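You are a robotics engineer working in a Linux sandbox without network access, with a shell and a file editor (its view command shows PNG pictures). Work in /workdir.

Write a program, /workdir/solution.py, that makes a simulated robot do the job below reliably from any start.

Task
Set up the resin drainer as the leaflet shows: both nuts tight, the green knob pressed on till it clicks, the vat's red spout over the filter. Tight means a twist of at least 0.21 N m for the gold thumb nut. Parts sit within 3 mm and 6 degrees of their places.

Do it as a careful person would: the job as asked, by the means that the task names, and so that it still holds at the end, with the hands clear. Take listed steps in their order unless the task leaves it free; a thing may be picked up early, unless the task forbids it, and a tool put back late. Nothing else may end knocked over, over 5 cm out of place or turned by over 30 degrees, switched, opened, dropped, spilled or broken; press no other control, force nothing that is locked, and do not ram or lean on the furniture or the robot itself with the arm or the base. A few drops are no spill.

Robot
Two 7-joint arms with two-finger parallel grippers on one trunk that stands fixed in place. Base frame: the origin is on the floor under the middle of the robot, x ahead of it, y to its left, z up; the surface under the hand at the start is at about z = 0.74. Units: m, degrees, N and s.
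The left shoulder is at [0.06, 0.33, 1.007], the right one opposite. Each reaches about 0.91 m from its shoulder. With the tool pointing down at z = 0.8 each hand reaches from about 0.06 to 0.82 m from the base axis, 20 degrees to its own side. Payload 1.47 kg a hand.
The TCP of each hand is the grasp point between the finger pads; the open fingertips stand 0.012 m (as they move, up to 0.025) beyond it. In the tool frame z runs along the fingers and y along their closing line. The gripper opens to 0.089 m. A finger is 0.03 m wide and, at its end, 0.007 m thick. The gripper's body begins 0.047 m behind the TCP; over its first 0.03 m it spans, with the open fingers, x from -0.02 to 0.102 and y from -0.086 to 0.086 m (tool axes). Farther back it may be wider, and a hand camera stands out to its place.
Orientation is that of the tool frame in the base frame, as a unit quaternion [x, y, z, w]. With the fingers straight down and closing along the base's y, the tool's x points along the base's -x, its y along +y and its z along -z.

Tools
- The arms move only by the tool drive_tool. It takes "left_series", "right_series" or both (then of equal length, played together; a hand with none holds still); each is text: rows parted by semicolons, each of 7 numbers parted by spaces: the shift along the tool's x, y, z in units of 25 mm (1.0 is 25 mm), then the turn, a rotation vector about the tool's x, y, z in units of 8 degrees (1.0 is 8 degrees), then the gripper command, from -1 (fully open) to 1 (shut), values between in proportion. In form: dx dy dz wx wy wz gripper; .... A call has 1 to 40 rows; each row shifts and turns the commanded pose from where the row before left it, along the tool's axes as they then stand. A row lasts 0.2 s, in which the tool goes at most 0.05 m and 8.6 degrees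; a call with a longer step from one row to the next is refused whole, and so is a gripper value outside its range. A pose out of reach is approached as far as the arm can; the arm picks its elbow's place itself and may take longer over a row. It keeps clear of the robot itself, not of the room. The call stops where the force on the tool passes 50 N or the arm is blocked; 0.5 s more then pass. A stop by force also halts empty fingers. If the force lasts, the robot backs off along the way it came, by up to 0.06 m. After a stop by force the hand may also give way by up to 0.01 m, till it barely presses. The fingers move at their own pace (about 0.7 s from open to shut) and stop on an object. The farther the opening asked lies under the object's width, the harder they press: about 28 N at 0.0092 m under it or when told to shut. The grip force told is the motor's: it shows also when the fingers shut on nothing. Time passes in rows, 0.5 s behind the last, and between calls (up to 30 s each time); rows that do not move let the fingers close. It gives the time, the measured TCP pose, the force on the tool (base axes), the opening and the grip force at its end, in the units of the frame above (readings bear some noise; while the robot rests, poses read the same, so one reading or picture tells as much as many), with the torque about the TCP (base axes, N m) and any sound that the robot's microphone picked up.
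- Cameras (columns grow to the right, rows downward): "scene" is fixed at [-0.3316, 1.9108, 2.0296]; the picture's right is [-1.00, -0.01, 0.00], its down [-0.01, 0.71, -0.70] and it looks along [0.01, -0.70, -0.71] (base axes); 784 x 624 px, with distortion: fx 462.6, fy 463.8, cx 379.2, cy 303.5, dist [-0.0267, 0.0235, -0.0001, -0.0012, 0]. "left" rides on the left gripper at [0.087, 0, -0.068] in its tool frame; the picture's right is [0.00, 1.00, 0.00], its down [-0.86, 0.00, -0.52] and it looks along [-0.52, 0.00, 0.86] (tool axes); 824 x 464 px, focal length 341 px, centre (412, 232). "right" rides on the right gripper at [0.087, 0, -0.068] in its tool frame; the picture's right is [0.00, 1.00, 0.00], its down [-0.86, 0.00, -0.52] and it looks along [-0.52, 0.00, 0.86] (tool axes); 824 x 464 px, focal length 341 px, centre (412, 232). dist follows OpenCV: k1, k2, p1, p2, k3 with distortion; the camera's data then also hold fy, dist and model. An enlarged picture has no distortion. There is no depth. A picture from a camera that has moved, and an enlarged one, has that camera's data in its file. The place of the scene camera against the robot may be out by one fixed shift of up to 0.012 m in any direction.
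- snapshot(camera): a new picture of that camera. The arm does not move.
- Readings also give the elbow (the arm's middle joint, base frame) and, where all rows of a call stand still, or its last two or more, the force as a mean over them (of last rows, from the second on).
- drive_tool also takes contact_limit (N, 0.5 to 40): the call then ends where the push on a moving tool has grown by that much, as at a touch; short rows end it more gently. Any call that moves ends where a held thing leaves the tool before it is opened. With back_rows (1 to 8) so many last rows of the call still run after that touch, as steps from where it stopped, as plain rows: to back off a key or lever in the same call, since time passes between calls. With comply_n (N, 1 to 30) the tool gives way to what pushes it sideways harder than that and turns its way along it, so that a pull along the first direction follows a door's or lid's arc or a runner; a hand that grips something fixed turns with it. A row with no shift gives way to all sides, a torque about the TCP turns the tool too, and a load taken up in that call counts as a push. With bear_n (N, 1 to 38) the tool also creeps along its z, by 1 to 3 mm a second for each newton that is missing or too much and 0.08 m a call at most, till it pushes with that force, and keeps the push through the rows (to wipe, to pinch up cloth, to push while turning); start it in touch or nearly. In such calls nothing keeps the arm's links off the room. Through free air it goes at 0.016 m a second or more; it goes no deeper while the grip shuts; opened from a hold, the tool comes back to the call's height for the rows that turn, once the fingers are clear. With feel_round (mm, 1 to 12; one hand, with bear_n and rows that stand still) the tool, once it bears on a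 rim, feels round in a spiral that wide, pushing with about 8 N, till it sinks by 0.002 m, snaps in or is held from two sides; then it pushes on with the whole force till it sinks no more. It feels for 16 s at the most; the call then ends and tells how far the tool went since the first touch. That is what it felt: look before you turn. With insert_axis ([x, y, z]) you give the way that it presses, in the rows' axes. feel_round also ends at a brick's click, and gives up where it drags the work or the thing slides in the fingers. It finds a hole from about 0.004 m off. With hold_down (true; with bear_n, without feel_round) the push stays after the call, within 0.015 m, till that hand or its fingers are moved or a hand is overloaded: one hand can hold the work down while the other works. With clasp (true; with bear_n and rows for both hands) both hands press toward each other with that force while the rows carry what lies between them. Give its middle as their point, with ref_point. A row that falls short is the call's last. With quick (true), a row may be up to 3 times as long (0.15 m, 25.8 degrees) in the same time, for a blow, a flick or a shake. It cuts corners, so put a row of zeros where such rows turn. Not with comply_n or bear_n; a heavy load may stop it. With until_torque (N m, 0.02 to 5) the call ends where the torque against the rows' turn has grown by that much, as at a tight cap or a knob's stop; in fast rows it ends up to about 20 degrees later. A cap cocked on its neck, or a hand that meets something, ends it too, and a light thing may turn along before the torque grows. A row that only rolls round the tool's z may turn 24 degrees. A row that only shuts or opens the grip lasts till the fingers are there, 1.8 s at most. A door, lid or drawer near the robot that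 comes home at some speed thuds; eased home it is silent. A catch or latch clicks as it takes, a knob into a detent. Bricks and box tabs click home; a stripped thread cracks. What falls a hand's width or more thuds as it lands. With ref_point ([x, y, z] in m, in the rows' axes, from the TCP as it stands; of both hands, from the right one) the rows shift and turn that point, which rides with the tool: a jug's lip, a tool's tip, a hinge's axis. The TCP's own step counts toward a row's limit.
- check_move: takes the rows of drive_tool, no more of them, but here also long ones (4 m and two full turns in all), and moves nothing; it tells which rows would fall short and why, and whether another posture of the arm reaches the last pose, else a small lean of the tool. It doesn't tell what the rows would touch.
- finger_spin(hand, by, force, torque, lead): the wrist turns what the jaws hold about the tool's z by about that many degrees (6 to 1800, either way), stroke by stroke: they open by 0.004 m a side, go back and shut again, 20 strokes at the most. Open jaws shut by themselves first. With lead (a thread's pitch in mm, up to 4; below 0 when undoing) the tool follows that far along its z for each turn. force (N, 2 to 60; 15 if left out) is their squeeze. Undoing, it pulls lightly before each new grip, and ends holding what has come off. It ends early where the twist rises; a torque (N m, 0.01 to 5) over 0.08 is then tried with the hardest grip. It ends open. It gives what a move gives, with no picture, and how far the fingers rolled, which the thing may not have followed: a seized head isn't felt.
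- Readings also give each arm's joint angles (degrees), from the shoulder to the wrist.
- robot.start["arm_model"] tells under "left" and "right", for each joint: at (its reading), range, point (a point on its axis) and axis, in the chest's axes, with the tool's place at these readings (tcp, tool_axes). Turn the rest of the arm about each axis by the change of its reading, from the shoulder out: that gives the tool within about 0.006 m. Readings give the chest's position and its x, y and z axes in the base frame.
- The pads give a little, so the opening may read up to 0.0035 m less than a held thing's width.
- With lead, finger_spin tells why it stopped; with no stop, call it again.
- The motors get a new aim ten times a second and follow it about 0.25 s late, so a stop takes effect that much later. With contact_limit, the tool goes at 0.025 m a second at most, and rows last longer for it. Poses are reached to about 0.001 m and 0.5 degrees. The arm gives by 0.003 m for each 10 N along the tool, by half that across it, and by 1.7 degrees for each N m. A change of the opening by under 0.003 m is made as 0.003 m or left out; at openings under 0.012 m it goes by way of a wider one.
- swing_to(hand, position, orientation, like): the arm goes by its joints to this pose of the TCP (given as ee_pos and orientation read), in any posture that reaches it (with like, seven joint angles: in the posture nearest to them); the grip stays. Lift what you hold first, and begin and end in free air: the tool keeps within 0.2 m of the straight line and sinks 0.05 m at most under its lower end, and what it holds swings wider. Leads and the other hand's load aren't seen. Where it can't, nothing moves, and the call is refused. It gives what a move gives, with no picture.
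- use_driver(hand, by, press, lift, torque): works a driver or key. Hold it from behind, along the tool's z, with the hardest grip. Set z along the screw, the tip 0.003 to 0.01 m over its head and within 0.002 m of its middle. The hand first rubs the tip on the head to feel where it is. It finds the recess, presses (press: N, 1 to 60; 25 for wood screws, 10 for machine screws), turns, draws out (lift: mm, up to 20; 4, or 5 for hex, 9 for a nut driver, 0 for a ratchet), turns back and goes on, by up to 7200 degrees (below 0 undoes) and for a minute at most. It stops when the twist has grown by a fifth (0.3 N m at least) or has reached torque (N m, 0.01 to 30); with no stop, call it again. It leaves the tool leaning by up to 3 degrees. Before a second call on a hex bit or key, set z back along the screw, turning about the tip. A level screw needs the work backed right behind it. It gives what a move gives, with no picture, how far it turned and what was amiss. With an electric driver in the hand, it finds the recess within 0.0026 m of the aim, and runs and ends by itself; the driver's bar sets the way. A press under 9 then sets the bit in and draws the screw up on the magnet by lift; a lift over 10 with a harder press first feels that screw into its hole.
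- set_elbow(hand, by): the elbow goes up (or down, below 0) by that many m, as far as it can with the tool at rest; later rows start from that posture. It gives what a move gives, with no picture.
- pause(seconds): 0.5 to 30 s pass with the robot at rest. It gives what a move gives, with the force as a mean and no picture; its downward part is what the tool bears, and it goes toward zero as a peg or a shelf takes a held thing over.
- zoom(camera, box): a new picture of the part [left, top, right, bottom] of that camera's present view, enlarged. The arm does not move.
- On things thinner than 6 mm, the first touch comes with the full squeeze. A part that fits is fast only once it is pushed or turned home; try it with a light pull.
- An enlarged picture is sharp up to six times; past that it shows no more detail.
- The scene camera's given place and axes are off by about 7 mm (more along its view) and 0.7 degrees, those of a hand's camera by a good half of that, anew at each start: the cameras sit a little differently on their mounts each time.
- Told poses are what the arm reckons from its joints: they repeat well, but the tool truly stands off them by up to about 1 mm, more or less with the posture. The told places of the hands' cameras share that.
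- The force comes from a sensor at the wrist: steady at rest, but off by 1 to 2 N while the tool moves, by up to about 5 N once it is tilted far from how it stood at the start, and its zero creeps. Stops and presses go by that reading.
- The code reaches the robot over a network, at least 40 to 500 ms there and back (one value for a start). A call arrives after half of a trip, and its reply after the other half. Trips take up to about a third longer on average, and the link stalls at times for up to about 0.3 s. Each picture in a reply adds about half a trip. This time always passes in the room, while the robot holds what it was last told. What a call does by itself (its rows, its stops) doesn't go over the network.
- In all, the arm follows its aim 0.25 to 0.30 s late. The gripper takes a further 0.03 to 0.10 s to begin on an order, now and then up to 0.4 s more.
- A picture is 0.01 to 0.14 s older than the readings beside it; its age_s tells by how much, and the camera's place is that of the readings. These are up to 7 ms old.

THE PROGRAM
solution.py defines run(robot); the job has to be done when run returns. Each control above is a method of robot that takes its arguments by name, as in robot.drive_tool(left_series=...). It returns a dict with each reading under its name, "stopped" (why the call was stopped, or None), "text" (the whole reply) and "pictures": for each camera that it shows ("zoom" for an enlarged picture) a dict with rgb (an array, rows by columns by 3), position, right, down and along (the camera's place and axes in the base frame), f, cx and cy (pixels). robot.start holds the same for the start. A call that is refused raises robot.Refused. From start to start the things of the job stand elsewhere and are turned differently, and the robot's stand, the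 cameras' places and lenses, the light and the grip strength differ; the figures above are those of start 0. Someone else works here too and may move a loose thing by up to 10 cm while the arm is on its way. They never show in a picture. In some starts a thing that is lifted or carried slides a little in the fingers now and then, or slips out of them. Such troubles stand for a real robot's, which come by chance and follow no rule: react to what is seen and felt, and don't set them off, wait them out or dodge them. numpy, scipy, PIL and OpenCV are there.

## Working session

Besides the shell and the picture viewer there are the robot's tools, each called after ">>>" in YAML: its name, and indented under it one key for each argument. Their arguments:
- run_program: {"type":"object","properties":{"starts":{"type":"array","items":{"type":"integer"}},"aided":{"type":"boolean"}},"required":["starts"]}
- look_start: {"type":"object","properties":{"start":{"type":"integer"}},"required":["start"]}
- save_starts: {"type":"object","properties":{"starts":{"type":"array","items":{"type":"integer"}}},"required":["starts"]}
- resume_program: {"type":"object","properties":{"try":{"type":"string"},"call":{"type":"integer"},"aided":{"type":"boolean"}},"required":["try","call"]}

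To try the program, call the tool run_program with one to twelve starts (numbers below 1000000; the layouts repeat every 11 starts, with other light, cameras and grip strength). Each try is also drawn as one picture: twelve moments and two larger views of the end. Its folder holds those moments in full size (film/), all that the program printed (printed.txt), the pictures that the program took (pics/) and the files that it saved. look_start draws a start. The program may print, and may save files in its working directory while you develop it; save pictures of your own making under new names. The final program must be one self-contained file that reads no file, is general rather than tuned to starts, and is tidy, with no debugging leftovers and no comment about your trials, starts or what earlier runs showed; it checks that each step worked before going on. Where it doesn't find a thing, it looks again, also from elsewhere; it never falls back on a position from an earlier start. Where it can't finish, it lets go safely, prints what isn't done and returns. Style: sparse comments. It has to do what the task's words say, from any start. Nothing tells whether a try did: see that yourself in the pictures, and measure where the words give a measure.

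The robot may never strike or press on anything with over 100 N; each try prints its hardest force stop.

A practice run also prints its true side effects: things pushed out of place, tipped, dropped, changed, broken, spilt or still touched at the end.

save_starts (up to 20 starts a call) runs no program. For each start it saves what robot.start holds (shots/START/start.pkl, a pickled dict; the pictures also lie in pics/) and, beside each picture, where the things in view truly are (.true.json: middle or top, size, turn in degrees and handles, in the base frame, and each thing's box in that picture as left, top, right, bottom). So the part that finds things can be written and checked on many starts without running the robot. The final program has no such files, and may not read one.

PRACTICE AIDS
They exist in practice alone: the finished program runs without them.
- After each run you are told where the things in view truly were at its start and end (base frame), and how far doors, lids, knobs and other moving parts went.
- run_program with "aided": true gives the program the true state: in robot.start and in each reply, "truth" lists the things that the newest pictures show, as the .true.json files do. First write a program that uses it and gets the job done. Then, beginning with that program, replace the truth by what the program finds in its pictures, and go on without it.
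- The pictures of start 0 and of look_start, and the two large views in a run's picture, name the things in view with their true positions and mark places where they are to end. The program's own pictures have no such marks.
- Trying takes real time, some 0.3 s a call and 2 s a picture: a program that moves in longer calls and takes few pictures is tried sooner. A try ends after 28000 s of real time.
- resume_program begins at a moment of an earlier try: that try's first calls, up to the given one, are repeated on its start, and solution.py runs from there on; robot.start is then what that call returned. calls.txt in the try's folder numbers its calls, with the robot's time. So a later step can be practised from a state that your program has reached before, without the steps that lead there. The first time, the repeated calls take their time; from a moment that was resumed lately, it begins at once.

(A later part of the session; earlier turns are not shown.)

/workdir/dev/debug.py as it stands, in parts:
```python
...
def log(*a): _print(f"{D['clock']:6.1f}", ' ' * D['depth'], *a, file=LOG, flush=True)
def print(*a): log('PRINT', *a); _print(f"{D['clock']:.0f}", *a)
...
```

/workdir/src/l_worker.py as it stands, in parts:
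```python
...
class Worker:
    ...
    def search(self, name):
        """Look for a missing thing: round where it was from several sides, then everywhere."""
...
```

View /tmp/m.png

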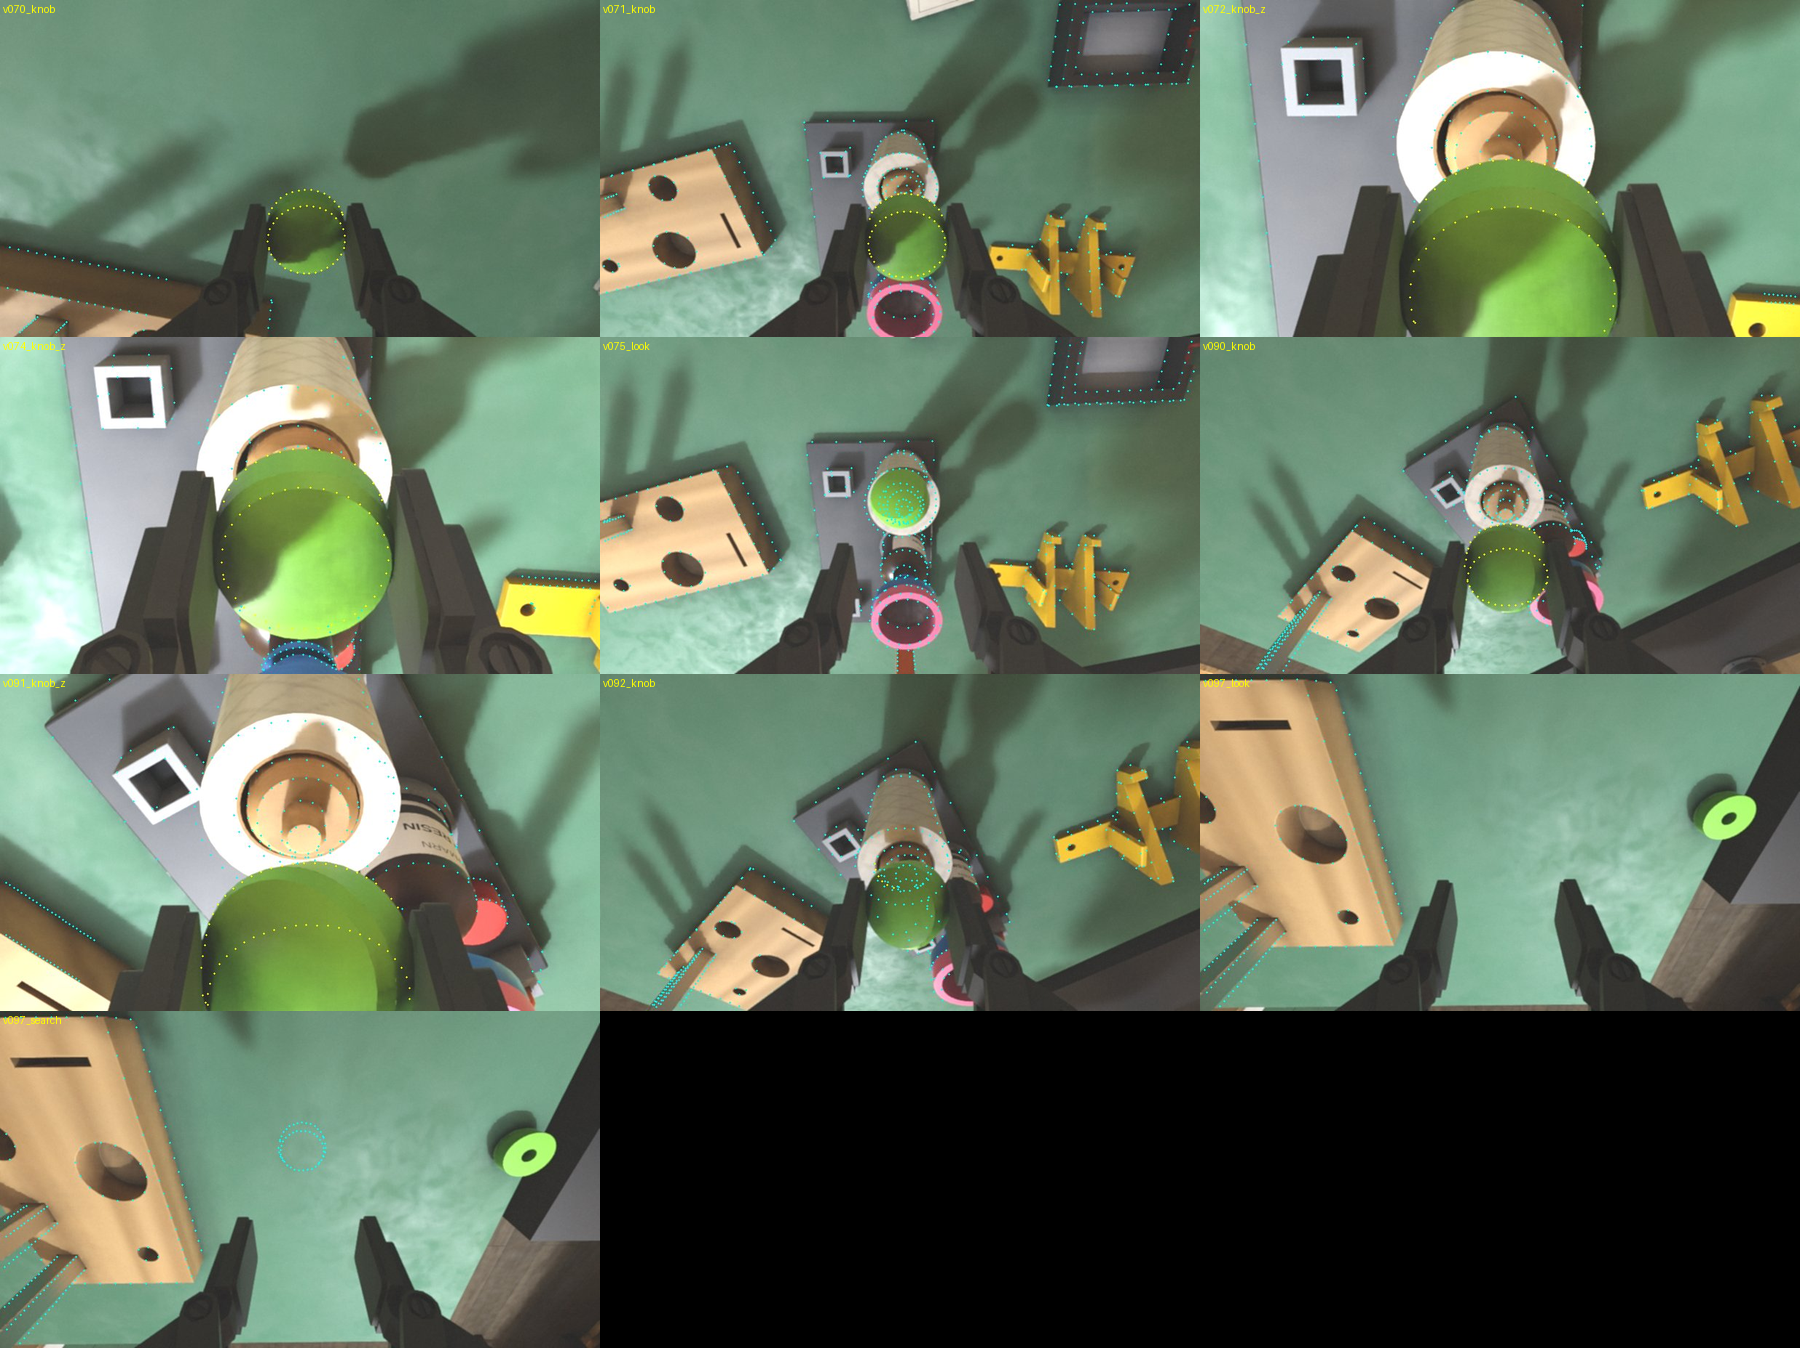

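```bash
cd /workdir; python3 dev/lg.py 025_30 595 682 -a | grep -v "refit.*\(base\|post.\|cradle\|block\|vat\) " | cut -c1-150 | head -70; python3 dev/lg.py 025_30 225 240 -a | cut -c1-150;  python3 dev/lg.py 025_23 40 300 | grep -i -E "funnel" | cut -c1-150
```

```text
 595.7 #399 drive r 9 {6} p [ 651.2 -558.4 797.2] F [-0.8 -0.1 0.4] w 43.2 0.1 q
 595.7 refit v132 nut2 True [0.97] 123 tint 0.76 0.01 59 d[-0.2 -0. 0. ] 0.0deg T[-1.5 -0.3 0.2]
 597.8 #401 drive r 6 {6} p [ 650.7 -558.1 770. ] F [-0.2 0.1 0.3] w 43.7 0.2 q
 597.8 refit v133 nut2 True [0.99] 143 tint 0.75 0.01 62 d[-0.4 -0.1 0. ] 0.0deg T[-2. -0.4 0.2]
 599.3 #403 drive r 1 p [ 650.6 -558.1 770. ] F [-0.7 0.6 0.4] w 27.6 28.1 q
 601.3 #404 drive r 7 p [ 650.3 -557.9 820. ] F [-0.4 0.3 -0.1] w 27.6 27.6 q
 601.3 held v134 nut2 [63 63 63 63] d[ 0.3 -0.2 -0. ] 0.6deg T[-1. 0.2 0.3] tilt 0.6/1
 601.3 > insert ==
 603.4 #406 swing r p [ 614.9 -363.3 945.6] F [1.6 5.1 -11.0] w 12.4 0.0 [-3 20 -2 94 3 70 -21] STOP stopped (right hand): the held thing left the too
 603.4 > abandon ==
 605.6 #407 drive r 1 p [ 617.6 -373. 976.9] F [-0.4 0.1 0.1] w 43.2 0.1 q
 606.8 #408 drive r 1 {8} p [ 620.4 -371.2 988. ] F [0.0 0.2 0.3] w 43.7 0.0 q
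 606.8 PRINT the nut has slipped out of the fingers; trying again
 606.8 > search ==== nut2
 608.1 #409 swing r p [ 648.2 -361.7 968.9] F [-0.3 0.1 0.1] w 43.7 0.0 [0 16 -4 100 2 55 -5]
 608.1 < find nut2 1.04 [ 0.64 -0.43 0.75] on None T[-1.6 -1.3 -1.5] tilt 10.7/0
 608.1 > install ==== nut2
 608.1 > fetch nut2 r g2(-15) 1.6+0.3=1.9 to [ 0.43 -0.2 ]
 609.9 #411 swing r p [ 631.3 -424.1 839.9] F [-0.6 0.3 0.2] w 43.7 0.0 [-5 24 -4 108 -1 40 -23]
 609.9 refit v136 nut2 True [0.89] 94 tint 0.97 0.00 34 d[-0.6 0.2 0. ] 0.1deg T[-2.1 -1.1 -1.5] tilt 10.7/0
 612.7 #413 drive r 9 {6} p [ 636.5 -426.7 799.5] F [-0.6 0.2 0.4] w 43.7 0.0 q
 612.7 refit v137 nut2 True [0.92] 104 tint 0.88 0.01 39 d[-0.7 -0.2 0. ] 0.1deg T[-2.8 -1.2 -1.5] tilt 10.7/0
 614.8 #415 drive r 6 {6} p [ 639.3 -428.5 770.8] F [-0.3 0.0 0.4] w 43.7 0.1 q
 614.8 refit v138 nut2 True [0.85] 99 tint 0.87 0.00 40 d[ 0.1 0.6 -0. ] 0.3deg T[-2.7 -0.7 -1.5] tilt 10.7/0
 616.1 #417 drive r 1 p [ 639.1 -428.4 770.7] F [-0.6 0.0 0.3] w 28.3 28.4 q
 618.2 #418 drive r 7 p [ 638.5 -428.6 820.4] F [-0.3 0.4 0.0] w 28.3 27.8 q
 618.2 held v139 nut2 [27 27 27 27] d[ 0.2 -0.1 0.1] 1.3deg T[-3. -0.3 -2.8] tilt 9.7/0
 618.2 > insert ==
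 620.6 #420 swing r p [ 471.7 -247.7 1097.7] F [-0.5 0.5 0.1] w 28.3 27.2 [7 -21 3 120 2 69 -5]
 621.9 #421 swing r p [ 428.9 -205.2 1010.3] F [-0.5 0.4 -0.1] w 28.3 28.0 [14 -28 4 140 2 53 3]
 621.9 held v140 nut2 [30 30 30 30] d[-0.1 0.1 -0.2] 1.9deg T[-2.9 -0.9 -2.8] tilt 1.9/10
 624.7 #424 drive r 7 {4} p [ 428.4 -204.5 977.2] F [-0.7 0.8 -0.1] w 28.3 28.0 q
 624.7 held v142 nut2 [35 35 35 35] d[ 0.2 -0.1 0. ] 1.0deg T[-2.9 -0.4 -2.9] tilt 0.9/8
 626.4 #427 drive r 2 {6} p [ 428.4 -204.6 977.5] F [-0.5 0.6 0.2] w 28.3 27.7 q
 629.2 #428 drive r 8 {4} p [ 428.8 -204.2 967.7] F [-0.8 0.2 0.7] w 28.3 28.1 STOP8 
 629.2 < lower height 3.6 off [0.6 0.1]
 630.2 #429 drive r 2 {6} p [ 427.5 -204.5 969.8] F [0.1 0.3 0.1] w 28.3 27.5 q
 631.9 #430 drive r 4 {4} p [ 427.3 -204.3 967.7] F [-0.8 0.0 0.5] w 28.1 27.8 STOP4 
 631.9 < lower height 3.6 off [-0.3 -0. ]
 633.6 #431 drive r 15 {9} p [ 427.8 -204.1 964.3] F [-0.5 -0.3 -1.6] w 27.1 27.7 STOP5 
 633.6 < lower height 0.2 off [0.3 0.1]
 633.6 > release ==
 634.7 #432 drive r 1 p [ 427.3 -204.7 966.8] F [-0.4 0.7 0.3] w 37.5 0.0 q
 636.6 #433 drive r 6 p [ 413.9 -207.8 1025.2] F [-0.3 0.0 0.2] w 37.5 0.0 q
 636.6 refit v144 nut2 True [0.36] 96 tint 1.00 0.00 34 d[ 5.1 -1.9 -1.2] 0.8deg T[ -4.8 -10.8 0.3] tilt 1.1/90
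 636.6 PRINT the nut is not seen to sit right; trying again
 636.6 > search ==== nut2
 638.7 #435 swing r p [ 269.5 -400.3 1159.9] F [-0.5 0.3 0.4] w 37.5 0.1 [-11 -45 -4 122 -3 103 10]
 640.4 #436 swing l p [ 460.9 158.1 1167.7] F [0.6 -0.3 0.0] w 30.4 0.1 [23 -7 0 92 0 93 -48]
 642.0 #437 swing l p [ 400.3 -209.8 1046.7] F [0.5 -0.3 0.0] w 30.4 0.0 [50 32 7 62 5 82 -65]
 643.1 #438 swing l p [ 417. -236.1 968.8] F [0.2 -0.3 0.2] w 30.4 0.1 [50 39 7 63 5 74 -65]
 643.1 < find nut2 0.00
 646.3 #440 swing l p [ 356.3 -134.1 1112.5] F [0.6 -0.4 0.1] w 30.4 0.1 [32 12 28 82 -2 82 -107]
 647.9 #441 swing l p [ 346.9 -155.8 944.9] F [0.4 -0.6 0.0] w 30.4 0.1 [25 16 40 107 -20 54 -136]
 647.9 < find nut2 0.72 [ 0.43 -0.2 0.94] on cradle T[-7.3 -9.7 2.9] tilt 0.3/90
 647.9 > screw ==== nut2
 647.9 < wrench ('right' 0 np.float64(300.0))
 652.0 #443 swing l p [ 449.2 185.6 1084.7] F [0.1 -0.5 0.1] w 30.4 0.1 [12 -15 16 114 -13 78 -94]
 653.7 #444 swing l p [ 269.5 400.2 1160. ] F [0.3 -0.4 0.0] w 30.4 0.1 [-3 -46 -8 121 -6 104 -52]
 657.5 #445 swing r p [ 429.2 -204.9 1003.7] F [-0.8 0.1 0.6] w 37.5 0.2 [10 -16 8 128 2 69 -141]
 657.5 refit v147 nut2 True [0.39] 112 tint 0.80 0.02 59 d[-0.2 1.8 -0.1] 0.0deg T[-7.6 -7.9 2.8] tilt 0.0/90
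 659.5 #447 drive r 5 {6} p [ 432. -203.6 983.4] F [-0.2 0.5 0.2] w 37.5 0.0 q
 659.5 refit v148 nut2 True [0.37] 126 tint 0.76 0.07 60 d[-1.5 -0.4 -0.2] 0.0deg T[-8.4 -8.6 2.6] tilt 0.0/90
 661.5 #449 drive r 5 {6} p [ 430.2 -203.5 962.9] F [0.0 0.4 0.0] w 37.5 0.0 q
 661.5 refit v149 nut2 True [0.45] 141 tint 0.75 0.10 63 d[ 1.8 0.4 -0. ] 0.0deg T[-6.6 -8.2 2.6] tilt 0.0/90
 662.6 #451 drive r 1 {6} p [ 433.1 -202.7 964. ] F [-0.2 0.2 0.4] w 37.5 0.0 q
 663.5 #452 drive r 1 p [ 432. -204. 962.7] F [-0.6 0.1 0.2] w 37.5 0.0 q
 664.7 #453 drive r 1 p [ 432.6 -202.5 963.9] F [0.8 3.0 1.3] w 15.2 18.6 q
 665.8 #454 drive r 1 p [ 431.7 -204.3 962.9] F [-0.6 0.0 0.6] w 36.8 0.0 q
 667.5 #455 drive r 5 p [ 432.3 -203.6 1013.2] F [-0.2 0.2 0.2] w 36.8 0.1 q
 226.0 #154 drive l 6 {6} p [897.2 95.1 835.9] F [0.0 -0.8 -0.4] w 74.1 0.0 q
 226.0 refit v58 roll True [1.0] 329 tint 0.53 0.00 8 d[0.3 0.1 0. ] 0.0deg T[ 0.4 -0.5 0. ]
 228.0 #156 drive l 1 p [897.2 95.1 836.5] F [-0.1 -0.9 -0.2] w 53.1 14.6 q
 230.1 #157 drive l 7 p [897.5 95.8 886.5] F [0.3 -0.7 -0.7] w 53.1 14.6 q
 230.1 held v59 roll [150 150 150 150] d[0.7 0.4 0. ] 0.6deg T[0.2 0.4 0.5] tilt 0.6/0
 230.1 > insert ==
 232.6 #159 swing l p [ 713.1 -16. 1147.5] F [-0.2 -1.2 -0.6] w 53.1 13.9 [54 26 -20 92 65 -15 -48]
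 232.6 PRINT swing_to was refused: it found no way there; nothing moved; trying again
 232.6 > insert ==
 234.3 #160 swing l p [ 522.7 -87.4 1085.2] F [0.5 -0.8 -0.6] w 53.1 14.1 [70 8 -14 115 82 -22 -65]
 235.4 #161 swing l p [ 413.6 -122.3 1032.4] F [0.1 -0.3 -0.8] w 53.1 13.9 [75 4 -6 121 96 -23 -78]
 235.4 held v60 roll [152 152 152 152] d[-0.3 -0.2 0.6] 0.8deg T[-0.1 -0.6 0.9] tilt 0.7/1
 235.4 refit v60 base True [0.94] 328 tint 0.95 0.00 36 d[-0.2 -0.9 0. ] 0.1deg T[ 0.4 -1. -0.2] yaw -0.0
 235.4 refit v60 spindle True [0.86] 554 tint 0.83 0.00 22 d[-0.4 -0.1 1.4] 90.0deg T[-0.4 0.1 -0.5] tilt 0.2/0
 238.2 #164 drive l 7 {4} p [ 413.1 -122.9 999.6] F [0.5 -0.6 -0.6] w 53.1 14.8 q
 238.2 held v62 roll [149 149 149 149] d[-0.1 -0.2 -0.4] 0.4deg T[-0.2 -0.5 0.2] tilt 0.5/1
 238.2 refit v62 spindle True [0.91] 565 tint 0.73 0.00 22 d[ 0.2 0.1 -0. ] 0.0deg T[-0.3 0.2 -0.5] tilt 0.2/0
 240.0 #167 drive l 2 {6} p [ 412.9 -123.1 999.9] F [0.5 -0.6 -0.6] w 53.1 14.3 q
 48.4 < find funnel 1.12 [0.6 0.4 0.76] on None T[ 1.5 -0.2 1.1] tilt 65.1/65
 54.1 refit v11 funnel False [0.06] 177 tint 0.00 0.81 52 d[0. 0. 0.] 0.0deg T[ 68.5 -35.2 -6.9] tilt 65.1/180
 54.1 GONE v11 funnel tint 0.00 0.81 52
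 54.1 < find funnel 0.00
 56.3 PRINT the funnel is not where it was; trying again
 56.3 > search ==== funnel
 57.9 < find funnel 1.04 [0.53 0.44 0.77] on None T[0.4 0.2 0.5] tilt 180.0/180
 232.8 > fetch funnel l g22(-45) 4.2+0.7=7.8 to [ 0.43 -0.13]
 273.2 held v55 funnel [-31 92 -31 -31] SLID d[ 0.4 -0.5 2.6] 2.3deg T[-0.5 0.2 0.3] tilt 87.8/88
 281.5 refit v56 funnel False [0.17] 287 tint 0.84 0.01 57 d[0. 0. 0.] 0.0deg T[-13. -7. 10.] tilt 90.0/65
 281.5 < find funnel 0.00
 281.5 PRINT the funnel is not where it was; trying again
 281.5 > search ==== funnel
 289.6 < find funnel 1.08 [ 0.42 -0.14 0.76] on None T[ 1.1 -1.8 0.1] tilt 65.0/65
 289.6 > fetch funnel l g4(-30) 1.6+0.4=2.1 to [ 0.61 -0.11]
```

```bash
cd /workdir; cat > dev/t_heights.py <<'E'
import glob,re,sys,collections,numpy as np
OK=collections.defaultdict(list); MISS=collections.defaultdict(list); N=collections.defaultdict(list)
for f in sorted(sum((glob.glob(f'/workdir/runs/{r}_start*/log.txt') for r in sys.argv[1:]),[])):
    name=None; hs=[]; ins=False
    for l in open(f):
        m=re.search(r'> fetch ([a-z]+)',l)
        if m: name=m[1]; hs=[]; ins=False
        if '> insert' in l: ins=True
        if '> set_down' in l: ins=False
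        m=re.search(r'< lower height (\S+)',l)
        if m and ins: hs.append(float(m[1]))
        if '< confirm' in l and hs: OK[name].append(hs[-1]); MISS[name]+=hs[:-1]; N[name].append(len(hs)); hs=[]
for n in OK: print(n,'IN',sorted(OK[n]),'\n    before',sorted(round(x) for x in MISS[n]),'\n    touches',sorted(N[n]))
E
python3 dev/t_heights.py 024 025 | sed 's/, / /g'
```

```text
cap IN [-1.3 -0.9 -0.7 -0.6 -0.5 -0.4 -0.3 -0.3 -0.2 -0.1 -0.1 -0.1 -0.0 0.1 0.1 0.1 0.4 0.6 0.9 1.0 1.2] 
    before [8 8 8] 
    touches [1 1 1 1 1 1 1 1 1 1 1 1 1 1 1 1 1 1 1 1 4]
scraper IN [-0.2 0.0 0.0 0.1 0.1 0.2 0.2 0.2 0.2 0.3 0.3 0.4 0.4 0.4 0.5 0.5 0.6 1.5 4.1 4.8] 
    before [4 5] 
    touches [1 1 1 1 1 1 1 1 1 1 1 1 1 1 1 1 1 1 2 2]
bottle IN [-5.6 -0.4 -0.2 -0.1 -0.1 -0.1 -0.1 0.1 0.1 0.1 0.2 0.2 0.3 0.3 0.4 0.5 0.5 0.6 1.2] 
    before [8 8 10 10 10 10 12 12 12] 
    touches [1 1 1 1 1 1 1 1 1 1 1 1 1 1 1 1 2 2 8]
spindle IN [-0.9 -0.5 -0.4 -0.3 -0.2 -0.2 -0.1 0.0 0.0 0.0 0.1 0.1 0.2 0.2 0.3 0.4 0.6 0.6 1.1] 
    before [10 10 10 10 10 10 10 10 10 10 10 10 10 10 19 19 19 19 19 19 19 19 19 19 19 19 19 19 19 19 19 19 19 19 19 19 19 19 19 19 19 19 19 19 19 19 19 20 20 20 20 20 20 20 20 35] 
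    touches [1 1 1 1 1 1 1 1 1 1 1 1 1 1 1 1 1 1 57]
funnel IN [-0.9 -0.7 -0.6 -0.5 -0.5 -0.4 -0.2 -0.1 -0.1 -0.1 -0.1 -0.0 0.2 0.3 0.4 0.5 0.7 0.9 1.7] 
    before [14 15 16 16 16 16 16 16 17 17 17 17 18 18 19 19 19 19 19 19 19 19 19 19 19 20 20 20 20 20 20] 
    touches [1 1 1 1 1 1 1 1 1 1 1 2 2 2 2 2 4 4 21]
roll IN [-1.0 -0.8 -0.8 -0.5 -0.4 -0.3 -0.3 0.0 -0.0 0.1 0.2 0.3 0.4 0.6 0.7 1.0 1.1 1.5 2.1] 
    before [2] 
    touches [1 1 1 1 1 1 1 1 1 1 1 1 1 1 1 1 1 1 2]
filter IN [-0.5 -0.4 -0.3 -0.3 -0.2 -0.1 -0.1 0.0 -0.0 0.0 0.0 0.1 0.1 0.2 0.3 0.4 0.4 0.5 0.8] 
    before [] 
    touches [1 1 1 1 1 1 1 1 1 1 1 1 1 1 1 1 1 1 1]
knob IN [0.7 1.0 1.2 1.2 1.2 1.3 1.3 1.4 1.4 1.5 1.6 1.6 1.6 1.8 1.8 1.9 2.1 2.1 2.4] 
    before [2 3 3 11 11 11 11 11 11 11 11 11 11 11 11 11 11 11 11 11 11 11] 
    touches [1 1 1 1 1 1 1 1 1 1 1 1 1 1 1 2 2 2 20]
post IN [-4.2 -2.8 -1.2 -0.6 -0.4 -0.3 -0.2 -0.1 -0.1 -0.1 -0.1 -0.1 -0.0 -0.0 0.0 -0.0 0.1 0.1 0.1 0.2 0.2 0.2 0.3 0.3 0.3 0.3 0.4 0.5 0.7 0.8 1.0 1.0 1.5 1.7] 
    before [19 20 20 20 20 20 20 21 21 22 22 22 22 22 22 22 22 23] 
    touches [1 1 1 1 1 1 1 1 1 1 1 1 1 1 1 1 1 1 1 1 1 1 1 1 1 1 1 1 1 2 2 6 6 7]
cradle IN [-1.2 -1.0 -1.0 -0.8 -0.5 -0.4 -0.3 -0.2 -0.2 -0.2 0.1 0.4 0.6 0.7 1.3 1.5] 
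    before [20 20 20 20 20 20 20 20 20 20 20 20 20 20 20 20 20 20 21 21 21] 
    touches [1 1 1 1 1 1 1 1 1 1 1 1 1 1 1 22]
nut IN [-1.7 -1.6 -1.6 -1.5 -1.4 -1.4 -1.3 -1.3 -1.2 -1.0 -1.0 -0.9 -0.8 -0.8 -0.8 -0.8 -0.8 -0.7 -0.7 -0.7 -0.6 -0.5 -0.5 -0.5 -0.5 -0.4 -0.2 -0.2 0.2 0.5 1.5] 
    before [4 4 4 4 4 4 4 4 4 4 4 4 4 4 4 4 4 4 4 4 4 5 5 5 5 5 5 5 5 6 6 7 7] 
    touches [1 1 1 1 1 1 1 1 1 1 1 1 1 1 1 1 1 1 1 1 1 1 2 2 2 2 2 3 3 6 20]
vat IN [-0.9 -0.9 -0.8 -0.6 -0.2 -0.1 -0.1 0.1 0.2 0.2 0.2 0.6 1.1] 
    before [] 
    touches [1 1 1 1 1 1 1 1 1 1 1 1 1]
```

```bash
cd /workdir && wc -l src/*.py && ls && ls dev && ls tries 2>/dev/null | tail -5
```

```text
   108 src/a_math.py
    87 src/b_kin.py
   105 src/c_shape.py
   236 src/d_parts.py
   204 src/e_view.py
    71 src/f_clear.py
   211 src/g_plan.py
   121 src/h_rig.py
   190 src/i_fit.py
   264 src/j_world.py
   173 src/k_tactics.py
   361 src/l_worker.py
   200 src/m_job.py
  2331 total
__pycache__
bak
dev
pics
runs
shots
solution.py
src
start0
S.pkl
build.py
bundle.py
debug.py
ed.py
exp0.py
fake.py
kin0.py
lg.py
lib0.py
load.py
mont.py
plan_view.py
rect.py
s0.py
shape2.py
shapefit.py
shapes_p.py
t_dry.py
t_heights.py
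t_held.py
t_held0.py
t_hue.py
t_plan.py
t_sim.py
t_sl.py
t_slides.py
t_survey.py
t_wrench.py
truth.py
```

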